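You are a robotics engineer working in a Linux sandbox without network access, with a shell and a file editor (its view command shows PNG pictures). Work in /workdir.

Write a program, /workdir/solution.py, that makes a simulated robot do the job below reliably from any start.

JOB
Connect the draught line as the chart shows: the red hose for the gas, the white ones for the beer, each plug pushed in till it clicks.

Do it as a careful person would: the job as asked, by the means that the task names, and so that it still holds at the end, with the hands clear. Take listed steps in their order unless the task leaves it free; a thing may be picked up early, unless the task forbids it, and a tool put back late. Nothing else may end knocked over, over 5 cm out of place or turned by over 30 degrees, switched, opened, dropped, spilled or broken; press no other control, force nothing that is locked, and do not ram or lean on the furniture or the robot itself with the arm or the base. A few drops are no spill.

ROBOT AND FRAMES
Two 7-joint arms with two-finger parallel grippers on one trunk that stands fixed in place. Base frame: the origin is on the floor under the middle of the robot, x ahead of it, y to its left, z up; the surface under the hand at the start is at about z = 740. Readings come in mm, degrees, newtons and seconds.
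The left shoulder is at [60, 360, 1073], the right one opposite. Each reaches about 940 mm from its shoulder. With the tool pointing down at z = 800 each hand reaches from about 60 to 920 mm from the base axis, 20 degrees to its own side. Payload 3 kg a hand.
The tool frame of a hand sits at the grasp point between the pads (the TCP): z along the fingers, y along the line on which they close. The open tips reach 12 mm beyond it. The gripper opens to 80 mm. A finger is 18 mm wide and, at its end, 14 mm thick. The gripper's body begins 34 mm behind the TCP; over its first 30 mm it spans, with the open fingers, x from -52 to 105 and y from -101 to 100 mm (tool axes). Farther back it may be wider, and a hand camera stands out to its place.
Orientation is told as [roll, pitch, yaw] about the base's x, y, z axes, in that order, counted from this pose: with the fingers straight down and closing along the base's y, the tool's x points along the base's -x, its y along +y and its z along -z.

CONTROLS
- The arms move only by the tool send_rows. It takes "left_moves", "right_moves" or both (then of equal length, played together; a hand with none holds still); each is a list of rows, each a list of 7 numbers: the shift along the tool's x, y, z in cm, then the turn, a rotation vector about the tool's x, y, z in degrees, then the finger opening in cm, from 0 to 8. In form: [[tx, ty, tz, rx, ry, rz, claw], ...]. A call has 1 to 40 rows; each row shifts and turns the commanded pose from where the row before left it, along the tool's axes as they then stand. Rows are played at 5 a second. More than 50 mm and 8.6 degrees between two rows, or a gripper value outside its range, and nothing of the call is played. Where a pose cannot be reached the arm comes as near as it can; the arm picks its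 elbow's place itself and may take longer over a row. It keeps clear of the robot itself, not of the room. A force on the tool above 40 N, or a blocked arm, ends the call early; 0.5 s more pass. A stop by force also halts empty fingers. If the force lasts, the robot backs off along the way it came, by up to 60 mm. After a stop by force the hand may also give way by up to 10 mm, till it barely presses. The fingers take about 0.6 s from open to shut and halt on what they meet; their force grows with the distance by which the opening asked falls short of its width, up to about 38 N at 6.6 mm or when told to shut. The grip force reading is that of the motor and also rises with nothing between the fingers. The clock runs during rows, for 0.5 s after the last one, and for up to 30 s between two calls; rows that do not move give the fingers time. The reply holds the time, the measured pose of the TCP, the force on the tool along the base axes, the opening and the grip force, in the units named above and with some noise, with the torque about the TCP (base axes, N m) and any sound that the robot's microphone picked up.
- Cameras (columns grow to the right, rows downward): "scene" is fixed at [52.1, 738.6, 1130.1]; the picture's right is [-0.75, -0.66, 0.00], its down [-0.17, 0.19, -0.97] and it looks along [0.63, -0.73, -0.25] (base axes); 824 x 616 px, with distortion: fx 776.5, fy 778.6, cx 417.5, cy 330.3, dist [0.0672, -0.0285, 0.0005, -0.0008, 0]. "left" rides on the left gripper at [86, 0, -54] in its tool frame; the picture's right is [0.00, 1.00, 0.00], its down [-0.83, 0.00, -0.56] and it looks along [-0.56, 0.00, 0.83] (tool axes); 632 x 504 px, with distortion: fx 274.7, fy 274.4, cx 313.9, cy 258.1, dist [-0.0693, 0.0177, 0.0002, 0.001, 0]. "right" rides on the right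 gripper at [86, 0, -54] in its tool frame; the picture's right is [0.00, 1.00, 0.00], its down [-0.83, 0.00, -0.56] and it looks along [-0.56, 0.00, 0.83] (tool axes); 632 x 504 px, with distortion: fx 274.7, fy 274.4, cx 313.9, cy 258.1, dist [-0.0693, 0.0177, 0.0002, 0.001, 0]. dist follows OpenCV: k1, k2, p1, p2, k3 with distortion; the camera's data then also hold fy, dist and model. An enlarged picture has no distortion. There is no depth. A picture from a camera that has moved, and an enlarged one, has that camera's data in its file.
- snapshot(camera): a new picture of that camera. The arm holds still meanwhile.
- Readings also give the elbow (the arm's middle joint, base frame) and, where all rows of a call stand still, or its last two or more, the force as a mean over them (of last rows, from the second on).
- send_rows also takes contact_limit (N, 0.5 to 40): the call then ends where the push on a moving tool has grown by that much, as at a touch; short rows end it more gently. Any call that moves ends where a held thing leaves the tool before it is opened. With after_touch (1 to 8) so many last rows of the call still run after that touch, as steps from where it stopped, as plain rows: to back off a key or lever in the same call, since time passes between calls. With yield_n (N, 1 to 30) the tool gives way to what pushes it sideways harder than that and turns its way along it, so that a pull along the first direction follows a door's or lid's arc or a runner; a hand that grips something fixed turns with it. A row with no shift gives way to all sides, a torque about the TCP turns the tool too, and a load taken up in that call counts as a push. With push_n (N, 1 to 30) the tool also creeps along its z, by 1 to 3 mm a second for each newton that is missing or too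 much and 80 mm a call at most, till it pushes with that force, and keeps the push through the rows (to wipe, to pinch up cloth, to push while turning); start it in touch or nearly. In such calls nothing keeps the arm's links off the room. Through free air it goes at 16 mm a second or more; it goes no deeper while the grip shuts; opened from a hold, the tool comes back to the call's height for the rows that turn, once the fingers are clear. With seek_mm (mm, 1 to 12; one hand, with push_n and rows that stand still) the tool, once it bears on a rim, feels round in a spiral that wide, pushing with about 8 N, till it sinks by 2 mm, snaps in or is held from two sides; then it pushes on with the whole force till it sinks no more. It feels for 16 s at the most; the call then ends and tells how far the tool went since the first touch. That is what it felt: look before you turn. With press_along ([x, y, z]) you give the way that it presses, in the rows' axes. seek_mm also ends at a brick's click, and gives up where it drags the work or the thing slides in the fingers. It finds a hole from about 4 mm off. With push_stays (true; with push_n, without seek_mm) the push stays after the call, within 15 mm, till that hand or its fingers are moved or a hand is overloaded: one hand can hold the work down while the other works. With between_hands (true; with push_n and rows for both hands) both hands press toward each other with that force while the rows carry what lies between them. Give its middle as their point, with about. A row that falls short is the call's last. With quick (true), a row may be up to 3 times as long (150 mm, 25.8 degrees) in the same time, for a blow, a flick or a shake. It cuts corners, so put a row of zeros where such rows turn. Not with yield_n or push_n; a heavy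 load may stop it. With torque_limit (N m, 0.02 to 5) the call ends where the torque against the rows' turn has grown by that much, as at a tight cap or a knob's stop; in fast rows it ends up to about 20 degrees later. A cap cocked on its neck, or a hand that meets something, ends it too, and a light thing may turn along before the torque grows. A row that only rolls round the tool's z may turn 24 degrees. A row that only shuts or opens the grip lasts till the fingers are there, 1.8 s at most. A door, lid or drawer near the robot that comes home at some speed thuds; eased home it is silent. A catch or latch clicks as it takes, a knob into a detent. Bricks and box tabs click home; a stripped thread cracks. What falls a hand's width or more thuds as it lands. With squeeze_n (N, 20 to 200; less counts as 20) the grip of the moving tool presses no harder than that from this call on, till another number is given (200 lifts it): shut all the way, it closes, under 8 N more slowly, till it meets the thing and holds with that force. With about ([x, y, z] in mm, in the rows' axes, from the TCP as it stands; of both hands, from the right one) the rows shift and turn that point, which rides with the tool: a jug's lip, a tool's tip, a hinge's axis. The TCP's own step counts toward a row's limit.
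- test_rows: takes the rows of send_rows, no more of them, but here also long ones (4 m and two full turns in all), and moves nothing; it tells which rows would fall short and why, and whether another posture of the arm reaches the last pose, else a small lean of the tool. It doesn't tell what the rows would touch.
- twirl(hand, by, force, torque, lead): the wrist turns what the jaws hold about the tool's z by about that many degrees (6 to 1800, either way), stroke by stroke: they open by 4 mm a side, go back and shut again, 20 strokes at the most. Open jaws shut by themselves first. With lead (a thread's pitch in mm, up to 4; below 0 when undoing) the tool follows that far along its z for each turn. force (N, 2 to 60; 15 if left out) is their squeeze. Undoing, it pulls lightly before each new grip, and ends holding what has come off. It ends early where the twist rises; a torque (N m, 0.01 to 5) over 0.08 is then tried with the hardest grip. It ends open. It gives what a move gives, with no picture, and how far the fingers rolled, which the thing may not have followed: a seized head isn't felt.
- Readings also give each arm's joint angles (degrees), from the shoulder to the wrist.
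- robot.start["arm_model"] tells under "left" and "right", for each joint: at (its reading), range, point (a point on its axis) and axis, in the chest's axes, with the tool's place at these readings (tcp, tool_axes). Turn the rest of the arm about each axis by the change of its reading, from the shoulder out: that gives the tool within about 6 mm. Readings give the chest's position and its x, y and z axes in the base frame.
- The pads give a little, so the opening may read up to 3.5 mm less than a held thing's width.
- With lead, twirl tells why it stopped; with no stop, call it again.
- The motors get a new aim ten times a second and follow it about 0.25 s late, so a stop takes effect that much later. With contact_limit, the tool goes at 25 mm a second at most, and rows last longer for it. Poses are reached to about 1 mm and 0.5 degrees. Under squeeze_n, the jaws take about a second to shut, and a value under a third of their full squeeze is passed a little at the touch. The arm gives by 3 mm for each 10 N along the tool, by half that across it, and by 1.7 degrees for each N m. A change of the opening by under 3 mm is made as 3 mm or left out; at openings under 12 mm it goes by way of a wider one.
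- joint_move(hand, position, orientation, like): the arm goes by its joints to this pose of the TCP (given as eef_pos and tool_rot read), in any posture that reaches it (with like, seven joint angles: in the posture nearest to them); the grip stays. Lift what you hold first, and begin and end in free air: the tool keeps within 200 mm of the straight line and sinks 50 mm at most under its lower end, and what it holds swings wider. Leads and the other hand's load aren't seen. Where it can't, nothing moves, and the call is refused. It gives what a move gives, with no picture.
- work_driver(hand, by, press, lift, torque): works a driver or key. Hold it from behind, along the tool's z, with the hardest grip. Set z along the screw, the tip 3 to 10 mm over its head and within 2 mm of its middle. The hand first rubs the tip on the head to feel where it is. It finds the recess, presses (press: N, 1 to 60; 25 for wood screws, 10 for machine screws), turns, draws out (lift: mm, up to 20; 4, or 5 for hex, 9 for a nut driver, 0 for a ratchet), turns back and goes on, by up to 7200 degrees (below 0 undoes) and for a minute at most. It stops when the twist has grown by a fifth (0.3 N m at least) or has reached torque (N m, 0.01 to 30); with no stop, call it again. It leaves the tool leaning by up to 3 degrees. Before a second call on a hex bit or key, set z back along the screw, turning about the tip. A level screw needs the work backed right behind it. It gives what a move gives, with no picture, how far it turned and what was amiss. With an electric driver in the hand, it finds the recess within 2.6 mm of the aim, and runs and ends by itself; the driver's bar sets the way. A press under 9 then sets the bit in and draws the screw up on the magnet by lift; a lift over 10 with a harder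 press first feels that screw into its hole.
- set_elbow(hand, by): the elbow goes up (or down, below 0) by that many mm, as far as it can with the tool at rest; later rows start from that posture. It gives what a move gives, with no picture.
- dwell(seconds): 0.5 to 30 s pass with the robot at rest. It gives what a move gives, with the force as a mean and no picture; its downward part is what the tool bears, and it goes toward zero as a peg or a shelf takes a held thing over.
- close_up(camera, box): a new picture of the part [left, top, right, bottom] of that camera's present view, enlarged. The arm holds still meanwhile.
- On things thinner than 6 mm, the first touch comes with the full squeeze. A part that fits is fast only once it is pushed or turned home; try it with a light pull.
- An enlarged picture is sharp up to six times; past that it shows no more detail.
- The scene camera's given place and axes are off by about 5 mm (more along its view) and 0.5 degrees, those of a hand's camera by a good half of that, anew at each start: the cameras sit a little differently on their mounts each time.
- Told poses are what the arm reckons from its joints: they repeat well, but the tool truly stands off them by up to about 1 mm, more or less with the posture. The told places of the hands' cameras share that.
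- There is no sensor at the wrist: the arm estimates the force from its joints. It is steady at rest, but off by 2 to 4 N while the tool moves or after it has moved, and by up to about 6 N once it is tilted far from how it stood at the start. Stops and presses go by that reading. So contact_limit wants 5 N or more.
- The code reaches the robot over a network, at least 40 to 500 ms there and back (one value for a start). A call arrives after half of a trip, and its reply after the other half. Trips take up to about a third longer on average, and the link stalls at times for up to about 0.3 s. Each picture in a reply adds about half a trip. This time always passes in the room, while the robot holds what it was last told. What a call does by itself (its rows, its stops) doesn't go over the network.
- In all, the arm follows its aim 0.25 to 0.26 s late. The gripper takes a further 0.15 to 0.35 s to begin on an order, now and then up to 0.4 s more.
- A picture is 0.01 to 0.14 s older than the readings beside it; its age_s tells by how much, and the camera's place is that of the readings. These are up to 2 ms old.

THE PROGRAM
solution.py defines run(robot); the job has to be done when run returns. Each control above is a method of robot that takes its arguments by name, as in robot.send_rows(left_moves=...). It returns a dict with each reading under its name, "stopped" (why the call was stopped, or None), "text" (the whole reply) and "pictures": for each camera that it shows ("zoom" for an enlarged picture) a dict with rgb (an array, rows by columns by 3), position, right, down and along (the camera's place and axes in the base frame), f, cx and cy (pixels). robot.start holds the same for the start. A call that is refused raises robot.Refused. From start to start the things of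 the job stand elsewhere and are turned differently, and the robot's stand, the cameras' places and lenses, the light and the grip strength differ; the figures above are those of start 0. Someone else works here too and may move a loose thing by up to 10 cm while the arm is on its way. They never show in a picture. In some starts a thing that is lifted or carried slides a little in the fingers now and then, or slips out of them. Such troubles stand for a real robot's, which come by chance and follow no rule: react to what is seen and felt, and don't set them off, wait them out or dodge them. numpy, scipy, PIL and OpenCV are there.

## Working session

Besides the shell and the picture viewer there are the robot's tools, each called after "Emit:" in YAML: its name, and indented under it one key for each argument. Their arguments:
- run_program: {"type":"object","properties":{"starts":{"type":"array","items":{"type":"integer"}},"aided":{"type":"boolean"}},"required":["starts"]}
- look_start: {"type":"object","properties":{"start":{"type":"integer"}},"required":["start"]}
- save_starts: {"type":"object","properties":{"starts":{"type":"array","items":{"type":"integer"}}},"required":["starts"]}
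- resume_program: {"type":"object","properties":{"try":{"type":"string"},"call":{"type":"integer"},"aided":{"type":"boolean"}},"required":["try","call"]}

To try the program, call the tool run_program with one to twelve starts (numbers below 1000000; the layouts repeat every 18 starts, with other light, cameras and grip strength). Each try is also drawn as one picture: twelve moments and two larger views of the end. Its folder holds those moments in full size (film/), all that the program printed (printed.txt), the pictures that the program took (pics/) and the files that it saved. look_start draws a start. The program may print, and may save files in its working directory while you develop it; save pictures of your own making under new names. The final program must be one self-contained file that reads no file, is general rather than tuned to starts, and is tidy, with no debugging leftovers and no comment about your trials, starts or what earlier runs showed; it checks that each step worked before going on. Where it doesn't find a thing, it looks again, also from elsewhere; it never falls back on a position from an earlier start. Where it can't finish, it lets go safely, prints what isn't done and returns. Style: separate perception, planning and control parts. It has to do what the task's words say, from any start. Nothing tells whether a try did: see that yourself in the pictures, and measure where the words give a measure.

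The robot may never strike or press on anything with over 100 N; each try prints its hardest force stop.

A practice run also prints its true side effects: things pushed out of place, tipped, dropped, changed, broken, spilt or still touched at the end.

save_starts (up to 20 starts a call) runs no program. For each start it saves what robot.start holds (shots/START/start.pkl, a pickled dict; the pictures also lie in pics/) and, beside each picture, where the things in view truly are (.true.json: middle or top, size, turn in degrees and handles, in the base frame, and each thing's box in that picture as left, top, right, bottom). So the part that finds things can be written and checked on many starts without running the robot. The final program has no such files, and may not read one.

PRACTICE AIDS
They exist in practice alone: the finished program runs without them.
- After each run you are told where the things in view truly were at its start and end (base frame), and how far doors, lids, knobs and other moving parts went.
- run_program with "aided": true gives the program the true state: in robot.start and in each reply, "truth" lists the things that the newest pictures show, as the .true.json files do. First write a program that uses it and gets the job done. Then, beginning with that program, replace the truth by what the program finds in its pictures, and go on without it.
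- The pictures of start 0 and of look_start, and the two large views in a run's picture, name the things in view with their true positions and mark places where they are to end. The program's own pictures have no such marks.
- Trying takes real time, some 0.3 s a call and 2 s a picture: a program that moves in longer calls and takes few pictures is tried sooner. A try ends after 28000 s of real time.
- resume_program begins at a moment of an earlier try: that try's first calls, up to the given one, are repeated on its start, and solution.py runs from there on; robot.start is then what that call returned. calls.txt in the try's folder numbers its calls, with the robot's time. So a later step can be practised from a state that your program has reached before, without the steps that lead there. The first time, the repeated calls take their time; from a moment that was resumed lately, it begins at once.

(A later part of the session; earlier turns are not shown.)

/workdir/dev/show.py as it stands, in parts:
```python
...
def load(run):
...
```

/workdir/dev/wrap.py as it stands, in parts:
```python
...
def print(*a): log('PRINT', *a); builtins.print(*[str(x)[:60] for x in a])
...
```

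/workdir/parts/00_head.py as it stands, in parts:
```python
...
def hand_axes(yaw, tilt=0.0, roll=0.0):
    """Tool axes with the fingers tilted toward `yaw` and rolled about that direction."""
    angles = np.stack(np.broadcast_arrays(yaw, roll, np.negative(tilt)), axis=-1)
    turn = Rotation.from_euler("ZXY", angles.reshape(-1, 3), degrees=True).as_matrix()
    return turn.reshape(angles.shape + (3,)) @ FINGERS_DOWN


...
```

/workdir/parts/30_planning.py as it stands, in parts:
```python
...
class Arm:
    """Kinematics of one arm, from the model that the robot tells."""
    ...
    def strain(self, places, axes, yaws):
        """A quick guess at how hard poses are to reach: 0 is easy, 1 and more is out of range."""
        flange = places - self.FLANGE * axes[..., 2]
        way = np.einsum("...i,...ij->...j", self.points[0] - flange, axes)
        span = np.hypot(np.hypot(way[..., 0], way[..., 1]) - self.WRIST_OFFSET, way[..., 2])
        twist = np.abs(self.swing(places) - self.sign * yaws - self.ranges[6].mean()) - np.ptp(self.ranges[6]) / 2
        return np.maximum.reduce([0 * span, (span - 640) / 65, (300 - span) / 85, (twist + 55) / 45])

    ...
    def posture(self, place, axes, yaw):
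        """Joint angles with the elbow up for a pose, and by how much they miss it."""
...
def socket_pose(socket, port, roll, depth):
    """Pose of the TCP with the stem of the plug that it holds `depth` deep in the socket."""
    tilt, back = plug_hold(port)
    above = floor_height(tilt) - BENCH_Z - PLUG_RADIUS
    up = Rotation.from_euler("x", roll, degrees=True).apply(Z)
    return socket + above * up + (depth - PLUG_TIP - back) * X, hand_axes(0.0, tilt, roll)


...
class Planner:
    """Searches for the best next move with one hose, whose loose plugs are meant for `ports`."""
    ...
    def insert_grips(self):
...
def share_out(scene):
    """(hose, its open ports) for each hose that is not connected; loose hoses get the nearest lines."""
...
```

Emit:
run_program:
  starts: [0,6,7,11]

```text
start 0: the program ran to its end; ended at 1261 s after 619 calls; force stops 0; side effects: none; picture: runs/010_start0/film.png
truly, at the start (base frame, mm): red hose middle [642.0, 176.0, 744.0]; hose plug middle [573.0, 66.0, 748.0], turned -22.0 degrees; hose plug middle [622.0, 40.0, 748.0], turned -19.0 degrees; white hose middle [482.0, 223.0, 744.0]; hose plug middle [448.0, 93.0, 748.0], turned 1.0 degrees; hose plug middle [504.0, 90.0, 748.0], turned 1.0 degrees; white hose middle [599.0, -208.0, 744.0]; hose plug middle [579.0, -75.0, 748.0], turned 0.0 degrees; hose plug middle [635.0, -79.0, 748.0], turned 0.0 degrees; white hose middle [491.0, -154.0, 744.0]; hose plug middle [476.0, -20.0, 748.0], turned -2.0 degrees; hose plug middle [532.0, -26.0, 748.0], turned -2.0 degrees; notched divider middle [515.0, 395.0, 780.0], turned 0.0 degrees; stubby bottle middle [647.0, 407.0, 824.0], turned -15.0 degrees; thumb nut middle [462.0, 480.0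, 747.0], turned -90.0 degrees; locking peg middle [517.0, 496.0, 749.0], turned -90.0 degrees
truly, at the end (base frame, mm): red hose middle [557.0, 293.0, 756.0]; hose plug middle [679.0, 300.0, 792.0], turned -90.0 degrees; hose plug middle [643.0, 193.0, 748.0], turned 28.0 degrees; white hose middle [569.0, 13.0, 773.0]; hose plug middle [679.0, -126.0, 792.0], turned -122.0 degrees; hose plug middle [679.0, 151.0, 792.0], turned -148.0 degrees; white hose middle [516.0, -121.0, 757.0]; hose plug middle [673.0, -28.0, 791.0], turned -69.0 degrees; hose plug middle [572.0, -162.0, 776.0], turned 38.0 degrees; white hose middle [560.0, -62.0, 768.0]; hose plug middle [679.0, 37.0, 792.0], turned -42.0 degrees; hose plug middle [679.0, -174.0, 792.0], turned 41.0 degrees; notched divider middle [515.0, 395.0, 780.0], turned 0.0 degrees; locking peg middle [517.0, 496.0, 749.0], turned -90.0 degrees; locking peg middle [565.0, 512.0, 749.0], turned -90.0 degrees; stubby bottle middle [647.0, 493.0, 824.0], turned -40.0 degrees
Trying anew: the fingers are 0 mm apart, not 6
Trying anew: the hose is not where it was
Trying anew: the hose is not where it was
Trying anew: the hose is not where it was
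Trying anew: the hose is not where it was
Trying anew: the hose is not where it was
Trying anew: the hose is not where it was
Trying anew: the hose is not where it was
Trying anew: the hose is not where it was
Trying anew: the hose is not where it was
Trying anew: the fingers met something
Trying anew: the hose is not where it was
Trying anew: the hose is not where it was
Trying anew: the hose is not where it was
Trying anew: the hose is not where it was
Trying anew: the hose is not where it was
Trying anew: the fingers are 0 mm apart, not 6
Trying anew: the hose is not where it was
Trying anew: the hose is not where it was
Trying anew: the hose is not where it was
Trying anew: the hose is not where it was
Trying anew: the hose is not where it was
Trying anew: the hose is not where it was
Not done: CO2 OUT to KEG GAS
Not done: COOLER OUT to TAP IN
dIddIdIdIdIIdddddddddd!d!d!d!d!d!d!d!d!ddd!d!d!d!d!d!d!d!d!dd!d!dd!d!d!dd cpu 232

start 6: the program ran to its end; ended at 1240 s after 587 calls; force stops 0; side effects: none; picture: runs/010_start6/film.png
truly, at the start (base frame, mm): red hose middle [481.0, 192.0, 744.0]; hose plug middle [532.0, 68.0, 748.0], turned 38.0 degrees; hose plug middle [578.0, 100.0, 748.0], turned 39.0 degrees; white hose middle [477.0, 340.0, 745.0]; hose plug middle [469.0, 219.0, 748.0], turned -92.0 degrees; hose plug middle [534.0, 215.0, 748.0], turned -6.0 degrees; white hose middle [604.0, -114.0, 744.0]; hose plug middle [550.0, -4.0, 748.0], turned 35.0 degrees; hose plug middle [599.0, 24.0, 748.0], turned 37.0 degrees; white hose middle [439.0, -168.0, 744.0]; hose plug middle [383.0, -45.0, 748.0], turned 16.0 degrees; hose plug middle [438.0, -34.0, 748.0], turned 16.0 degrees; stubby bottle middle [597.0, 457.0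, 824.0], turned -15.0 degrees; stubby bottle middle [683.0, 457.0, 824.0], turned -65.0 degrees; stubby bottle middle [597.0, 543.0, 824.0], turned -40.0 degrees; notched divider middle [465.0, 445.0, 780.0], turned 0.0 degrees
truly, at the end (base frame, mm): red hose middle [515.0, 353.0, 754.0]; hose plug middle [623.0, 349.0, 791.0], turned -92.0 degrees; hose plug middle [522.0, 207.0, 748.0], turned 3.0 degrees; white hose middle [602.0, -43.0, 761.0]; hose plug middle [539.0, -40.0, 750.0], turned -160.0 degrees; hose plug middle [600.0, -178.0, 750.0], turned -21.0 degrees; white hose middle [606.0, 268.0, 791.0]; hose plug middle [629.0, 88.0, 792.0], turned 85.0 degrees; hose plug middle [531.0, 422.0, 753.0], turned -54.0 degrees; white hose middle [422.0, 35.0, 745.0]; hose plug middle [629.0, 23.0, 792.0], turned 24.0 degrees; hose plug middle [318.0, 1.0, 581.0], turned 82.0 degrees; notched divider middle [465.0, 445.0, 780.0], turned 0.0 degrees; locking peg middle [467.0, 546.0, 749.0], turned -90.0 degrees; stubby bottle middle [597.0, 457.0, 824.0], turned -15.0 degrees; stubby bottle middle [597.0, 543.0, 824.0], turned -40.0 degrees
Trying anew: the fingers are 0 mm apart, not 6
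Trying anew: the hose is not where it was
Trying anew: the hose is not where it was
Trying anew: the hose is not where it was
Trying anew: the hose is not where it was
Trying anew: the fingers are 0 mm apart, not 6
Trying anew: the hose is not where it was
Trying anew: the fingers are 0 mm apart, not 6
Trying anew: the fingers are 0 mm apart, not 6
Trying anew: the plug has moved or does not lie flat
Trying anew: the fingers met something
Trying anew: the fingers are 0 mm apart, not 6
Trying anew: the plug has moved or does not lie flat
Trying anew: the plug has moved or does not lie flat
Trying anew: the hose is not where it was
Trying anew: the fingers are 0 mm apart, not 6
Trying anew: the hose is not where it was
Trying anew: the fingers are 0 mm apart, not 6
Trying anew: the plug does not find the socket
Trying anew: the plug is not where it was
Trying anew: the hose is not where it was
Trying anew: the hose is not where it was
Trying anew: the hose is not where it was
Trying anew: the fingers are 0 mm apart, not 6
Trying anew: the hose is not where it was
Trying anew: the hose is not where it was
Trying anew: the fingers are 0 mm apart, not 6
Trying anew: the hose is not where it was
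Trying anew: the hose is not where it was
Trying anew: the hose is not where it was
Trying anew: the hose is not where it was
Trying anew: the hose is not where it was
Trying anew: the hose is not where it was
Not done: CO2 OUT to KEG GAS
Not done: KEG BEER to FILTER IN
Not done: FILTER OUT to COOLER IN
Not done: COOLER OUT to TAP IN
ddIddIdd!d!d!d!d!d!dd!d!d!dI!d!dd!dI!I!ddd!d!d!d!dI!I!dId!d!d!d!d!d!d!d!d!dd!d!d!d! cpu 294

start 7: the program ran to its end; ended at 1391 s after 669 calls; force stops 0; side effects: none; picture: runs/010_start7/film.png
truly, at the start (base frame, mm): red hose middle [679.0, 256.0, 744.0]; hose plug middle [653.0, 124.0, 748.0], turned 4.0 degrees; hose plug middle [709.0, 125.0, 748.0], turned 4.0 degrees; white hose middle [488.0, 384.0, 744.0]; hose plug middle [513.0, 252.0, 748.0], turned 27.0 degrees; hose plug middle [565.0, 273.0, 748.0], turned 27.0 degrees; white hose middle [598.0, -89.0, 747.0]; hose plug middle [624.0, 42.0, 749.0], turned -157.0 degrees; hose plug middle [667.0, 25.0, 748.0], turned 158.0 degrees; white hose middle [543.0, -95.0, 744.0]; hose plug middle [518.0, 37.0, 748.0], turned 7.0 degrees; hose plug middle [561.0, 35.0, 748.0], turned 12.0 degrees; notched divider middle [565.0, 495.0, 780.0], turned 0.0 degrees; stubby bottle middle [697.0, 507.0, 824.0], turned -15.0 degrees; thumb nut middle [512.0, 580.0, 747.0], turned -90.0 degrees; locking peg middle [567.0, 596.0, 749.0], turned -90.0 degrees
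truly, at the end (base frame, mm): red hose middle [599.0, 418.0, 755.0]; hose plug middle [723.0, 400.0, 791.0], turned -93.0 degrees; hose plug middle [678.0, 319.0, 748.0], turned 32.0 degrees; white hose middle [604.0, 265.0, 756.0]; hose plug middle [729.0, 251.0, 792.0], turned 168.0 degrees; hose plug middle [713.0, 199.0, 748.0], turned 49.0 degrees; white hose middle [610.0, 33.0, 769.0]; hose plug middle [729.0, 137.0, 792.0], turned -145.0 degrees; hose plug middle [729.0, -74.0, 792.0], turned 59.0 degrees; white hose middle [580.0, 77.0, 757.0]; hose plug middle [729.0, 73.0, 792.0], turned -96.0 degrees; hose plug middle [676.0, 61.0, 748.0], turned -167.0 degrees; notched divider middle [565.0, 495.0, 780.0], turned 0.0 degrees; thumb nut middle [512.0, 580.0, 747.0], turned -90.0 degrees; thumb nut middle [512.0, 635.0, 747.0], turned -90.0 degrees
Trying anew: the fingers met something
Trying anew: the plug has moved or does not lie flat
Trying anew: the plug has moved or does not lie flat
Trying anew: the plug has moved or does not lie flat
Trying anew: the plug has moved or does not lie flat
Trying anew: the plug has moved or does not lie flat
Trying anew: the plug has moved or does not lie flat
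Trying anew: the plug has moved or does not lie flat
Trying anew: the plug has moved or does not lie flat
Trying anew: the plug has moved or does not lie flat
Trying anew: the plug has moved or does not lie flat
Trying anew: the plug has moved or does not lie flat
Trying anew: the fingers met something
Trying anew: the fingers met something
Trying anew: the fingers are 0 mm apart, not 6
Trying anew: the fingers met something
Trying anew: the hose is not where it was
Trying anew: the fingers met something
Not done: CO2 OUT to KEG GAS
Not done: KEG BEER to FILTER IN
Not done: COOLER OUT to TAP IN
dIddd!dI!I!I!I!IdI!I!I!I!IddI!I!dI!IddI!ddI!d!dddIddddddddddddd!d!d! cpu 289

start 11: the program ran to its end; ended at 1599 s after 696 calls; force stops 3, the hardest at 54 N; side effects: none; picture: runs/010_start11/film.png
truly, at the start (base frame, mm): red hose middle [664.0, 126.0, 751.0]; hose plug middle [654.0, -8.0, 748.0], turned 14.0 degrees; hose plug middle [709.0, 0.0, 748.0], turned 21.0 degrees; white hose middle [680.0, 252.0, 744.0]; hose plug middle [575.0, 169.0, 748.0], turned -36.0 degrees; hose plug middle [617.0, 133.0, 748.0], turned -28.0 degrees; white hose middle [684.0, -228.0, 744.0]; hose plug middle [660.0, -99.0, 748.0], turned 3.0 degrees; hose plug middle [707.0, -94.0, 748.0], turned 6.0 degrees; white hose middle [583.0, -285.0, 745.0]; hose plug middle [549.0, -166.0, 751.0], turned -62.0 degrees; hose plug middle [581.0, -153.0, 748.0], turned 168.0 degrees; notched divider middle [615.0, 345.0, 780.0], turned 0.0 degrees; stubby bottle middle [751.0, 366.0, 824.0], turned -17.0 degrees; thumb nut middle [562.0, 430.0, 747.0], turned -90.0 degrees; locking peg middle [617.0, 446.0, 749.0], turned -90.0 degrees
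truly, at the end (base frame, mm): red hose middle [660.0, 265.0, 758.0]; hose plug middle [779.0, 250.0, 792.0], turned -91.0 degrees; hose plug middle [738.0, 168.0, 748.0], turned 47.0 degrees; white hose middle [660.0, 126.0, 756.0]; hose plug middle [779.0, 101.0, 792.0], turned -152.0 degrees; hose plug middle [768.0, 55.0, 748.0], turned 49.0 degrees; white hose middle [568.0, 15.0, 734.0]; hose plug middle [772.0, -12.0, 791.0], turned -84.0 degrees; hose plug middle [483.0, -1.0, 559.0], turned 77.0 degrees; white hose middle [664.0, -200.0, 773.0]; hose plug middle [779.0, -320.0, 792.0], turned -93.0 degrees; hose plug middle [779.0, -78.0, 792.0], turned -125.0 degrees; thumb nut middle [562.0, 485.0, 747.0], turned -90.0 degrees; thumb nut middle [562.0, 430.0, 747.0], turned -90.0 degrees
Trying anew: the hose is not where it was
Trying anew: the hose is not where it was
Trying anew: the carry was cut short
Trying anew: the fingers met something
Trying anew: the fingers met something
Trying anew: the carry was cut short
Trying anew: the plug has moved or does not lie flat
Trying anew: the plug has moved or does not lie flat
Trying anew: the fingers met something
Not done: CO2 OUT to KEG GAS
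Not done: KEG BEER to FILTER IN
Not done: FILTER OUT to COOLER IN
IdIdddId!d!dd!Iddd!dId!d!I!I!ddIddIddddddddd!ddddddddddddd cpu 212
```

```bash
cd /workdir && sed -i "s/^def print(\*a): log('PRINT', \*a); builtins.print(.*/def print(*a): log('PRINT', *a); builtins.print(*a) if not str(a[0]).startswith('Trying') else None/" dev/wrap.py; export OMP_NUM_THREADS=1; python3 dev/show.py runs/010_start0 0 21
```

```text
(no output)
```

View /workdir/view/m.png

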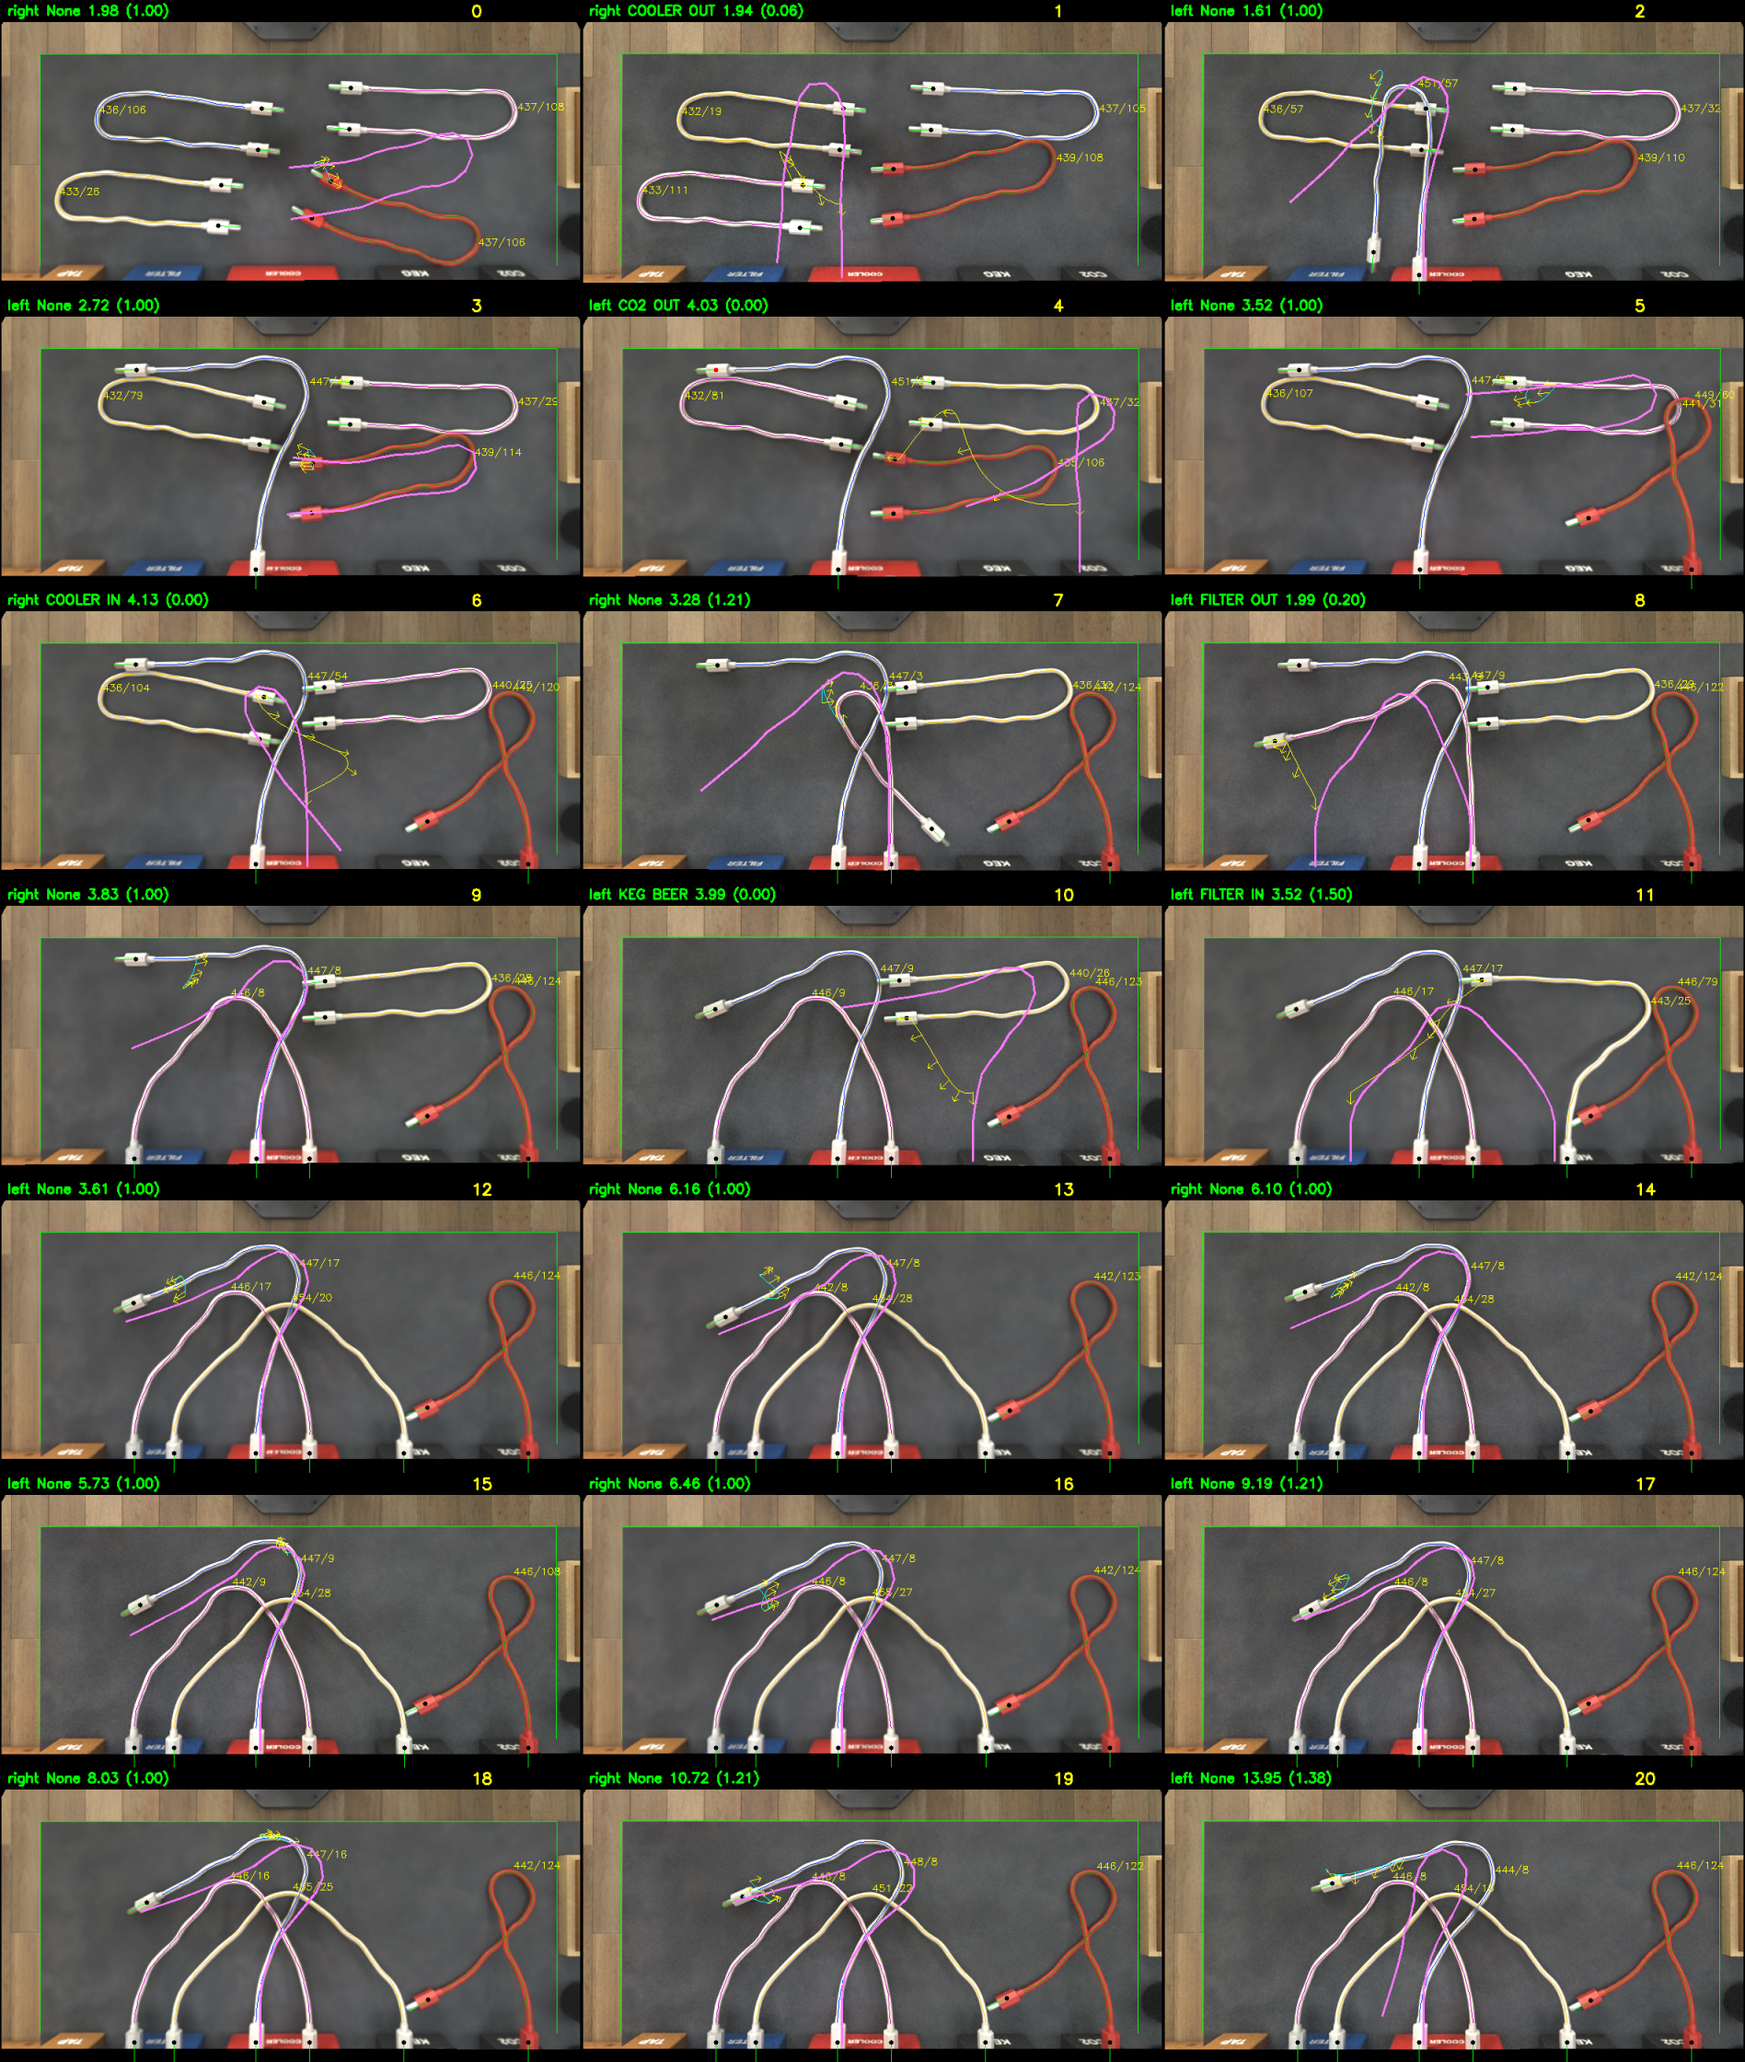

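```bash
cd /workdir && export OMP_NUM_THREADS=1; for s in 0 6 7 11; do echo == $s; grep -h "^MOVE.*\(OUT\|IN\|GAS\|BEER\)\|first touch\|heard\|stopped" runs/010_start$s/log.txt | grep -B1 --no-group-separator "^  .*\(touch:\|heard\|force\)" | sed 's/J \[[^]]*\]//; s/the [a-z]* tool went since the first touch://; s/stopped in row [0-9]* ([a-z]* hand)://; s/it sank and bears.*/sank/' | cut -c1-190; done
cat > dev/t14.py <<'E'
__name__='x';exec(open('/workdir/dev/show.py').read())
st,O=load(sys.argv[1]);arms={s:Arm(st,s) for s in('left','right')}
sc=O[int(sys.argv[2])]['scene']
for h,ports in share_out(sc):
    P=Planner(sc,h,ports,arms,[],np.random.default_rng(0));print(h.colour,h.ports,ports,P.ports)
    for g in P.insert_grips():
        pl=np.r_[g.start[:2],756];print('  ',g.side,g.link,g.port,g.start,round(g.cost,2),'strain',round(arms[g.side].strain(pl,hand_axes(g.start[2],g.tilt),g.start[2]),2),round(arms[g.side].strain(*socket_pose(sc.sockets[g.port],g.port,0,16),0.),2),arms[g.side].posture(pl,hand_axes(g.start[2],g.tilt),g.start[2]),arms[g.side].posture(*socket_pose(sc.sockets[g.port],g.port,0,22),0.)[1].round(1))
E
python3 dev/t14.py runs/010_start0 12
```

```text
== 0
MOVE white right COOLER OUT link 21 [579.1 -92.4  84.5] cost 1.94 0.06 [606.2 -26.7   0. ]
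   95.8 r [660.5 -27.2 800.2] [0.0, -29.5, -0.1] F [-1.8, -2.4, 1.1] w 15.6  right hand out of reach, approached as far as the arm can: row 5 (row 5: joint 5, 6 at its end (1 is at the shoul
   117.0 r [642.6 -27.  802.1] [-1.1, -30.2, 0.7] F [-5.7, -2.3, 8.3] w 4.8   [-0.5, 0.0, 2.0]
MOVE red left CO2 OUT link 21 [553.2  50.5 -97.5] cost 4.03 0.00 [613. 296.   0.]
   212.4 l [672.1 296.2 798.9] [30.6, -21.1, -11.7] F [-2.3, -1.2, -0.9] w 15.6   [11.5, -0.3, 0.4] heard: snap  sank
MOVE white right COOLER IN link 0 [472.9 -32.8  77. ] cost 4.13 0.00 [606.   36.7   0. ]
   282.3 r [664.5  37.6 800.4] [-0.4, -28.8, 0.1] F [-2.7, -0.9, 0.2] w 15.6   [11.0, 0.4, 0.5] heard: snap  sank
MOVE white left FILTER OUT link 21 [ 534.7 -222.1  -79. ] cost 1.99 0.20 [ 613.2 -173.5    0. ]
   349.8 l [ 671.7 -174.   799.4] [0.4, -24.4, -0.2] F [-1.6, 0.4, -0.3] w 15.9   [11.0, 0.0, 0.3] heard: snap  sank
MOVE white left KEG BEER link 0 [512.   66.1 -86. ] cost 3.99 0.00 [613.2 151.3   0. ]
   415.5 l [670.7 150.9 800. ] [0.1, -24.1, 0.2] F [-2.7, -0.3, 0.1] w 15.6   [11.1, -0.1, 0.4] heard: snap  sank
MOVE white left FILTER IN link 21 [460.2  57.7 -86. ] cost 3.52 1.50 [ 613.  -126.3    0. ]
   451.4 l [ 671.  -126.4  800. ] [1.1, -22.8, 0.1] F [-1.9, 1.0, -1.1] w 15.6   [11.4, -0.4, 1.1] heard: snap  sank
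   944.3 l [ 541.4 -189.   758.8] [0.1, -0.1, -41.6] F [0.3, -1.0, 4.2] w 26.1   the force on the tool changed by as much as was asked; the commanded pose now lies on the row's line, as far 
== 6
MOVE white right COOLER IN link 21 [493.8  33.3 107. ] cost 2.20 0.00 [555.7  86.8   0. ]
   125.6 r [614.5  87.2 800. ] [-0.6, -28.5, 0.2] F [-1.9, -3.3, -0.5] w 15.7   [11.6, 0.9, 0.9] heard: snap  sank
MOVE white right COOLER OUT link 0 [374.6 -43.9 110.5] cost 3.56 0.00 [556.6  23.3   0. ]
   223.7 r [614.1  22.5 799.4] [0.3, -29.9, 0.1] F [-10.0, 0.6, 0.1] w 15.7  right hand out of reach, approached as far as the arm can: row 5 (row 5: joint 5, 6 at its end (1 is at the shoul
MOVE white left FILTER IN link 21 [ 416.   117.4 -101.5] cost 5.19 0.02 [562.7 -76.3   0. ]
   518.9 r [419.8 193.5 759.1] [0.4, -0.2, 107.7] F [1.3, -4.2, 3.3] w 17.9   the force on the tool changed by as much as was asked; the commanded pose now lies on the row's line, as far alo
MOVE white right FILTER IN link 0 [432.2 125.9 245.5] cost 7.10 0.60 [562.7 -76.3   0. ]
   838.1 r [609.9 -75.7 796.8] [-0.1, -24.1, 0.2] F [-0.5, -2.0, -1.5] w 15.7   [5.2, 0.0, -1.7]  sank
   851.0 r [609.8 -75.4 796.2] [-0.1, -24.5, -0.5] F [-0.1, -2.2, -1.4] w 15.7   [5.1, 0.4, -1.9]  sank
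MOVE red left CO2 OUT link 21 [447.4 109.  -99.5] cost 5.64 0.00 [562.7 346.5   0. ]
   944.3 l [616.  346.9 799.5] [30.8, -20.7, -11.3] F [-5.8, 2.1, -0.6] w 15.7   [5.3, -0.6, 0.5]  sank
   965.8 l [592.9 347.1 800.2] [30.1, -21.4, -12.0] F [-10.3, -2.4, -0.5] w 6.4   [0.3, 0.3, 0.0]
== 7
MOVE white right COOLER IN link 0 [617.4  25.9  67.5] cost 2.08 0.18 [655.2 137.4   0. ]
   94.3 r [713.4 137.4 799.9] [-0.7, -27.3, 0.2] F [-0.8, -1.7, 1.2] w 15.6   [12.0, 0.2, 1.3] heard: snap  sank
   170.6 l [509.   91.3 758.1] [-0.1, -0.1, 19.8] F [-1.5, 0.9, 2.3] w 30.9   the force on the tool changed by as much as was asked; the commanded pose now lies on the row's line, as far alo
   205.8 r [ 606.   114.  1092.5] [-0.2, 8.0, 0.1] F [2.0, 0.2, -0.4] w 17.7  heard: thud
MOVE red left CO2 OUT link 21 [ 535.3  189.3 -138.5] cost 3.76 0.00 [662.8 395.9   0. ]
   300.4 l [716.1 396.6 798.4] [30.3, -20.1, -11.3] F [-2.2, 0.1, -0.3] w 15.6  left hand out of reach, approached as far as the arm can: row 5 (row 5: joint 5, 6 at its end (1 is at the sho
   322.4 l [690.4 395.  799.8] [32.8, -21.3, -13.0] F [-6.5, 0.5, 0.7] w 5.2   [0.1, -1.8, 2.9]
MOVE white right COOLER OUT link 0 [544.5  49.5  80.5] cost 3.45 0.00 [655.8  73.    0. ]
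   465.0 r [715.7  72.9 799.1] [-0.3, -29.5, 0.1] F [1.3, 0.3, 0.8] w 15.6   [11.5, 0.1, 0.3] heard: snap  sank
MOVE white left KEG BEER link 0 [510.2 230.9 -78.5] cost 5.25 0.00 [662.2 251.3   0. ]
   645.4 l [720.9 250.8 799.6] [0.0, -23.5, -0.1] F [-1.8, 0.6, -1.1] w 15.9   [11.2, 0.0, 0.5] heard: snap  sank
MOVE white left FILTER OUT link 21 [539.7   0.7 -80.5] cost 4.84 3.63 [662.8 -73.8   0. ]
   735.5 l [540.3   0.8 760.5] [0.2, -25.0, -78.5] F [-0.7, 0.8, 1.1] w 25.7   the force on the tool changed by as much as was asked; the commanded pose now lies on the row's line, as far al
MOVE white left FILTER OUT link 21 [539.1   1.2 -80.5] cost 7.35 5.72 [662.2 -73.4   0. ]
   809.2 l [540.    0.9 760.5] [0.0, -24.9, -80.3] F [-0.3, 1.2, 2.3] w 26.0   the force on the tool changed by as much as was asked; the commanded pose now lies on the row's line, as far al
MOVE white left FILTER OUT link 21 [529.1  -8.  -86. ] cost 8.84 7.54 [662.8 -73.8   0. ]
   968.0 l [721.5 -74.2 799.4] [0.3, -23.7, -0.1] F [-1.8, 1.9, -1.5] w 15.6   [11.4, -0.4, 0.2] heard: snap  sank
   1216.0 r [ 606.3  113.6 1092.6] [-0.1, 8.1, 0.0] F [0.5, 2.3, 1.0] w 17.9  heard: thud
   1334.3 r [ 605.8  113.4 1092.9] [0.0, 8.0, 0.0] F [-1.4, 1.5, 0.9] w 17.7  heard: thud
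   1350.4 l [543.5 258.3 758.2] [0.0, -0.1, 42.1] F [0.5, 1.3, 2.0] w 30.7   the force on the tool changed by as much as was asked; the commanded pose now lies on the row's line, as far alon
   1386.5 l [543.1 308.  756.9] [0.1, -0.1, -126.9] F [-0.4, -0.1, 1.4] w 30.7   the force on the tool changed by as much as was asked; the commanded pose now lies on the row's line, as far 
== 11
MOVE white right COOLER IN link 21 [ 660.6 -115.6   86. ] cost 2.01 0.00 [706.2 -12.3   0. ]
   87.7 r [763.6 -12.8 800.1] [-0.6, -28.4, -0.1] F [-1.9, -3.3, -2.2] w 15.5   [16.0, 0.3, -1.4] heard: snap  sank
MOVE white right FILTER OUT link 21 [ 677.  -161.1  -56. ] cost 0.76 0.04 [ 713.2 -222.8    0. ]
   160.0 r [ 772.9 -224.   800.2] [-0.4, -23.5, 0.3] F [-0.7, -2.6, -2.1] w 15.5   [11.1, -0.3, 0.5] heard: snap  sank
MOVE red left CO2 OUT link 21 [ 597.4   -6.4 -124. ] cost 3.99 0.00 [713.2 246.8   0. ]
   296.6 l [772.5 246.8 798.4] [29.7, -17.9, -9.3] F [-3.0, -0.6, 2.9] w 15.5   [16.4, -0.1, -0.6] heard: snap  sank
MOVE white left KEG BEER link 0 [ 578.3  176.4 -148. ] cost 3.92 0.00 [713.2 101.5   0. ]
   430.9 l [771.8 101.2 800.1] [0.2, -23.9, 0.2] F [-2.1, 1.0, 1.9] w 15.5   [11.4, -0.3, 0.4] heard: snap  sank
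   518.4 r [ 613.5 -328.7  756.9] [0.1, -0.2, 37.3] F [-1.0, -1.2, 3.4] w 30.6   the force on the tool changed by as much as was asked; the commanded pose now lies on the row's line, as far 
MOVE white right COOLER OUT link 0 [ 657.6 -126.8   64. ] cost 3.94 0.00 [706.  -76.8   0. ]
   587.3 r [765.4 -77.1 799.1] [-0.1, -29.0, -0.3] F [-1.1, -2.6, -0.8] w 15.5   [12.2, 0.5, 0.2] heard: snap  sank
   612.4 r [ 649.2 -133.5  756. ] [-0.1, 0.2, 177.7] F [-2.2, -0.3, 0.5] w 30.6   the force on the tool changed by as much as was asked; the commanded pose now lies on the row's line, as far
   640.1 r [ 583.3 -122.   791.8] [0.6, -1.6, -3.9] F [6.4, 0.0, -0.3] w 4.7  stops so far: 1, the hardest at 51 N  the force on the tool passed its limit at 51 N (the readings are from afte
   654.9 r [ 603.5 -124.8  871.4] [0.1, -0.9, -4.2] F [8.6, -0.3, -4.1] w 22.0  stops so far: 2, the hardest at 54 N  the force on the tool passed its limit at 54 N (the readings are from af
   656.2 r [ 609.5 -127.5  910. ] [0.3, -1.7, -4.5] F [-0.1, -1.2, 0.3] w 22.3  heard: pop stops so far: 3, the hardest at 54 N  the force on the tool passed its limit at 53 N (the readings 
MOVE white right COOLER IN link 21 [572.5 -67.3  80.5] cost 2.78 1.56 [706.  -12.9   0. ]
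   792.2 r [759.7 -13.  800.6] [-0.5, -28.7, 0.4] F [-2.4, -2.4, 0.8] w 16.6   [4.8, 0.4, 0.2] stops so far: 3, the hardest at 54 N  sank
   814.9 r [740.9 -13.2 801.1] [-1.3, -29.8, 0.8] F [-8.3, -3.0, 5.5] w 4.3   [0.3, -0.3, -0.3] stops so far: 3, the hardest at 54 N
   842.6 r [ 534.2 -250.3  783. ] [-0.3, 0.0, -31.2] F [1.0, -0.7, -0.3] w 4.7  heard: pop stops so far: 3, the hardest at 54 N
   844.5 r [ 534.8 -250.   767.3] [0.3, 0.1, -31.7] F [-0.6, 0.2, 1.9] w 4.7  stops so far: 3, the hardest at 54 N  the force on the tool changed by as much as was asked; the commanded pose 
   850.9 r [ 654.3  -37.1 1088.3] [0.1, 7.9, 0.2] F [-0.8, -2.0, 0.6] w 17.6  heard: thud stops so far: 3, the hardest at 54 N
MOVE white right TAP IN link 21 [ 672.4 -214.6  -50.5] cost 3.01 0.00 [ 713.  -319.3    0. ]
   910.5 r [ 770.8 -320.3  799.7] [-0.1, -23.8, 0.1] F [-2.3, -3.5, -1.0] w 15.8   [16.2, -1.6, -1.0] heard: snap stops so far: 3, the hardest at 54 N  sank
   1041.8 r [ 654.5  -36.6 1088.8] [0.1, 7.8, 0.0] F [0.1, -1.3, -0.5] w 18.0  heard: thud stops so far: 3, the hardest at 54 N
   1189.0 r [ 640.1 -108.8  760.6] [-0.3, -0.4, -11.2] F [0.3, -1.1, 1.6] w 25.9  stops so far: 3, the hardest at 54 N  the force on the tool changed by as much as was asked; the commanded p
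   1431.6 r [548.6  15.1 990.2] [0.1, -0.1, -16.9] F [-0.8, -1.8, 0.6] w 17.6  heard: thud stops so far: 3, the hardest at 54 N
   1498.1 l [562.5 -27.4 989.3] [0.0, -0.2, -19.0] F [-1.8, -1.3, 1.9] w 17.6  heard: thud stops so far: 3, the hardest at 54 N
red ['CO2 OUT'] ['KEG GAS'] ['KEG GAS']
   left 21 KEG GAS [ 637.8  204.  -431.5] 12.56 strain 5.83 0.0 (array([  15. ,   38.4,    0. ,  115.9,   62.6,   23.4, -114.4]), np.float64(9.061974183258014e-06)) 0.0
   right 21 KEG GAS [ 637.8  204.  -431.5] 14.69 strain 9.15 0.77 (array([ 54.6,  75. , -12.7,  43.4,  -7.5,  75.2, 116.7]), np.float64(67.55695230077252)) 0.0
white ['COOLER OUT'] ['TAP IN'] ['TAP IN']
   left 21 TAP IN [ 496.2 -190.7  -67.5] 4.59 strain 0.0 1.58 (array([ 47.1,  49.5,   7. , 103. ,  24.8,   4.1, -41.3]), np.float64(0.004013460224009739)) 28.8
   right 21 TAP IN [ 496.2 -190.7  -67.5] 0.24 strain 0.55 0.0 (array([ 51.7,  30.3, -25.3, 137. , -35.1,  21.9, 130.1]), np.float64(79.25078767145749)) 0.0
```

```bash
cd /workdir && export OMP_NUM_THREADS=1; python3 dev/show.py runs/010_start7 0 12; grep -h "FIT" runs/010_start7/log.txt | sed -n 3,12p | cut -c1-150
```

```text
   FIT [672.  -40.5 748.3] -40.7 from [672.7 -40.9 748.3] -39.5 q 0.96
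   FIT [671.6 -40.2 749.1] -40.6 from [672.  -40.5 748.3] -40.7 q 0.58
   FIT [671.7 -40.1 748.3] -40.7 from [672.7 -41.9 748.3] -39.5 q 0.97
   FIT [670.5 -39.3 750.6] -39.9 from [671.7 -40.1 748.3] -40.7 q 0.49
   FIT [671.7 -40.2 748.3] -40.5 from [671.  -40.4 748.3] -39.5 q 0.98
   FIT [671.  -39.8 749.6] -40.3 from [671.7 -40.2 748.3] -40.5 q 0.48
   FIT [672.  -40.4 748.3] -40.8 from [672.  -41.4 748.3] -39.5 q 0.96
   FIT [671.4 -39.9 749.5] -40.8 from [672.  -40.4 748.3] -40.8 q 0.58
   FIT [528.8 184.2 748.3] -139.2 from [530.8 185.3 748.3] -138.5 q 1.00
   FIT [529.3 184.2 748.9] -139.2 from [528.8 184.2 748.3] -139.2 q 0.78
```

View /workdir/view/m.png

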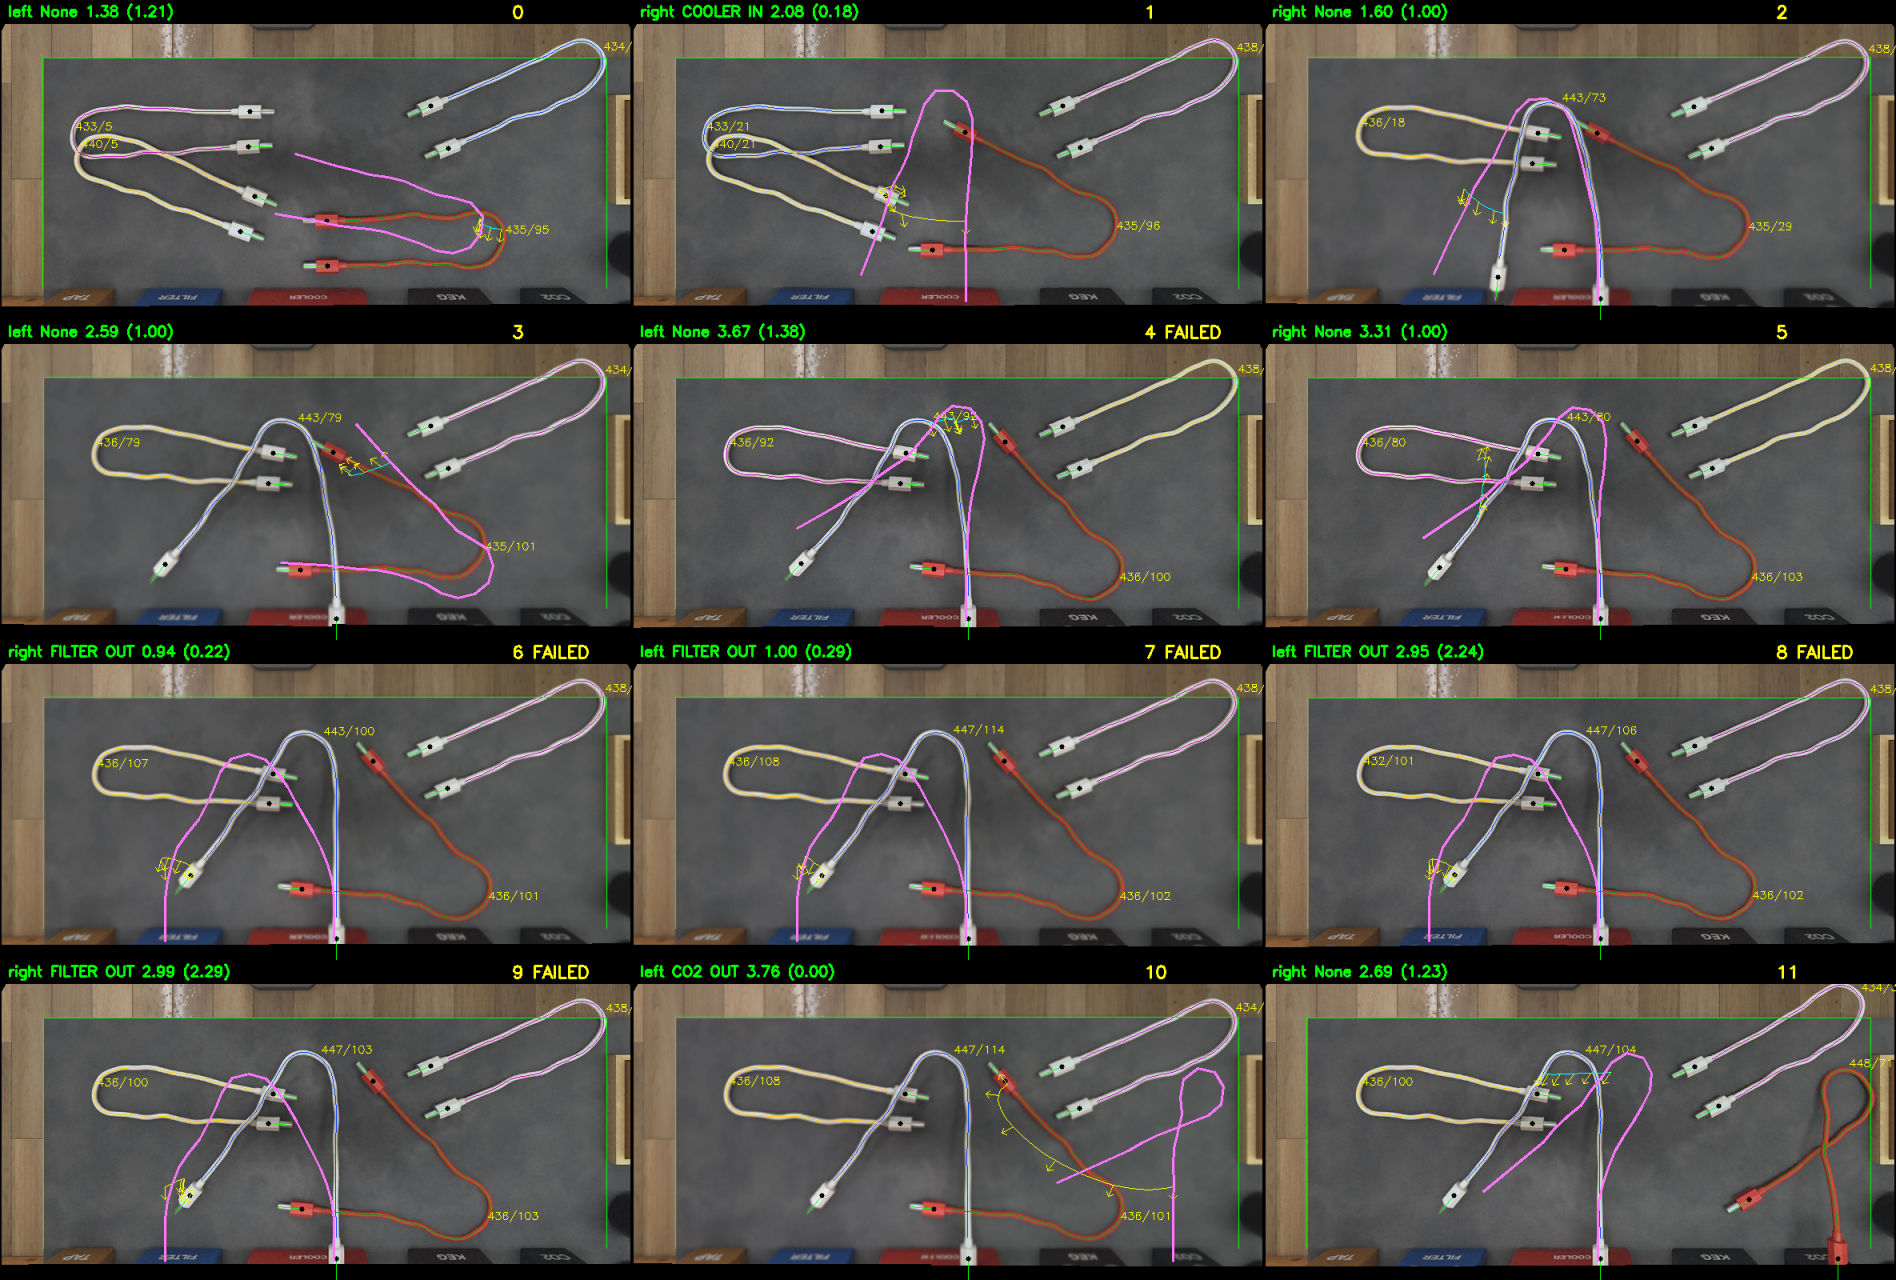

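```bash
cd /workdir && ls runs/010_start7/pics | sed -n 1,200p | tr '\n' ' ' | cut -c1-1500; echo; grep -n "close_up" runs/010_start7/calls.txt | sed -n 20,30p | cut -c1-150
```

```text
000_left.json 000_left.png 000_right.json 000_right.png 000_scene.json 000_scene.png 003_right.json 003_right.png 005_right.json 005_right.png 008_right.json 008_right.png 010_right.json 010_right.png 013_right.json 013_right.png 015_right.json 015_right.png 017_right.json 017_right.png 022_left.json 022_left.png 024_left.json 024_left.png 027_left.json 027_left.png 029_left.json 029_left.png 032_left.json 032_left.png 034_left.json 034_left.png 038_zoom.json 038_zoom.png 039_zoom.json 039_zoom.png 043_zoom.json 043_zoom.png 054_zoom.json 054_zoom.png 055_zoom.json 055_zoom.png 061_zoom.json 061_zoom.png 064_zoom.json 064_zoom.png 080_zoom.json 080_zoom.png 081_zoom.json 081_zoom.png 085_zoom.json 085_zoom.png 096_zoom.json 096_zoom.png 097_zoom.json 097_zoom.png 102_zoom.json 102_zoom.png 113_zoom.json 113_zoom.png 114_zoom.json 114_zoom.png 118_zoom.json 118_zoom.png 123_zoom.json 123_zoom.png 125_zoom.json 125_zoom.png 130_zoom.json 130_zoom.png 140_zoom.json 140_zoom.png 141_zoom.json 141_zoom.png 145_zoom.json 145_zoom.png 147_zoom.json 147_zoom.png 150_zoom.json 150_zoom.png 151_zoom.json 151_zoom.png 156_zoom.json 156_zoom.png 158_zoom.json 158_zoom.png 161_zoom.json 161_zoom.png 162_zoom.json 162_zoom.png 166_zoom.json 166_zoom.png 168_zoom.json 168_zoom.png 171_zoom.json 171_zoom.png 172_zoom.json 172_zoom.png 177_zoom.json 177_zoom.png 179_zoom.json 179_zoom.png 182_zoom.json 182_zoom.png 183_zoom.json 183_zoom.png 188_zoom.json 188_zoom.png 190_zoom.json 190_zoom.p

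114:114 206.0 s close_up
115:115 206.2 s close_up
118:118 211.1 s close_up
120:120 212.9 s close_up
123:123 216.8 s close_up
124:124 217.0 s close_up
128:128 227.1 s close_up
130:130 228.8 s close_up
133:133 232.7 s close_up
134:134 232.9 s close_up
137:137 241.6 s close_up
```

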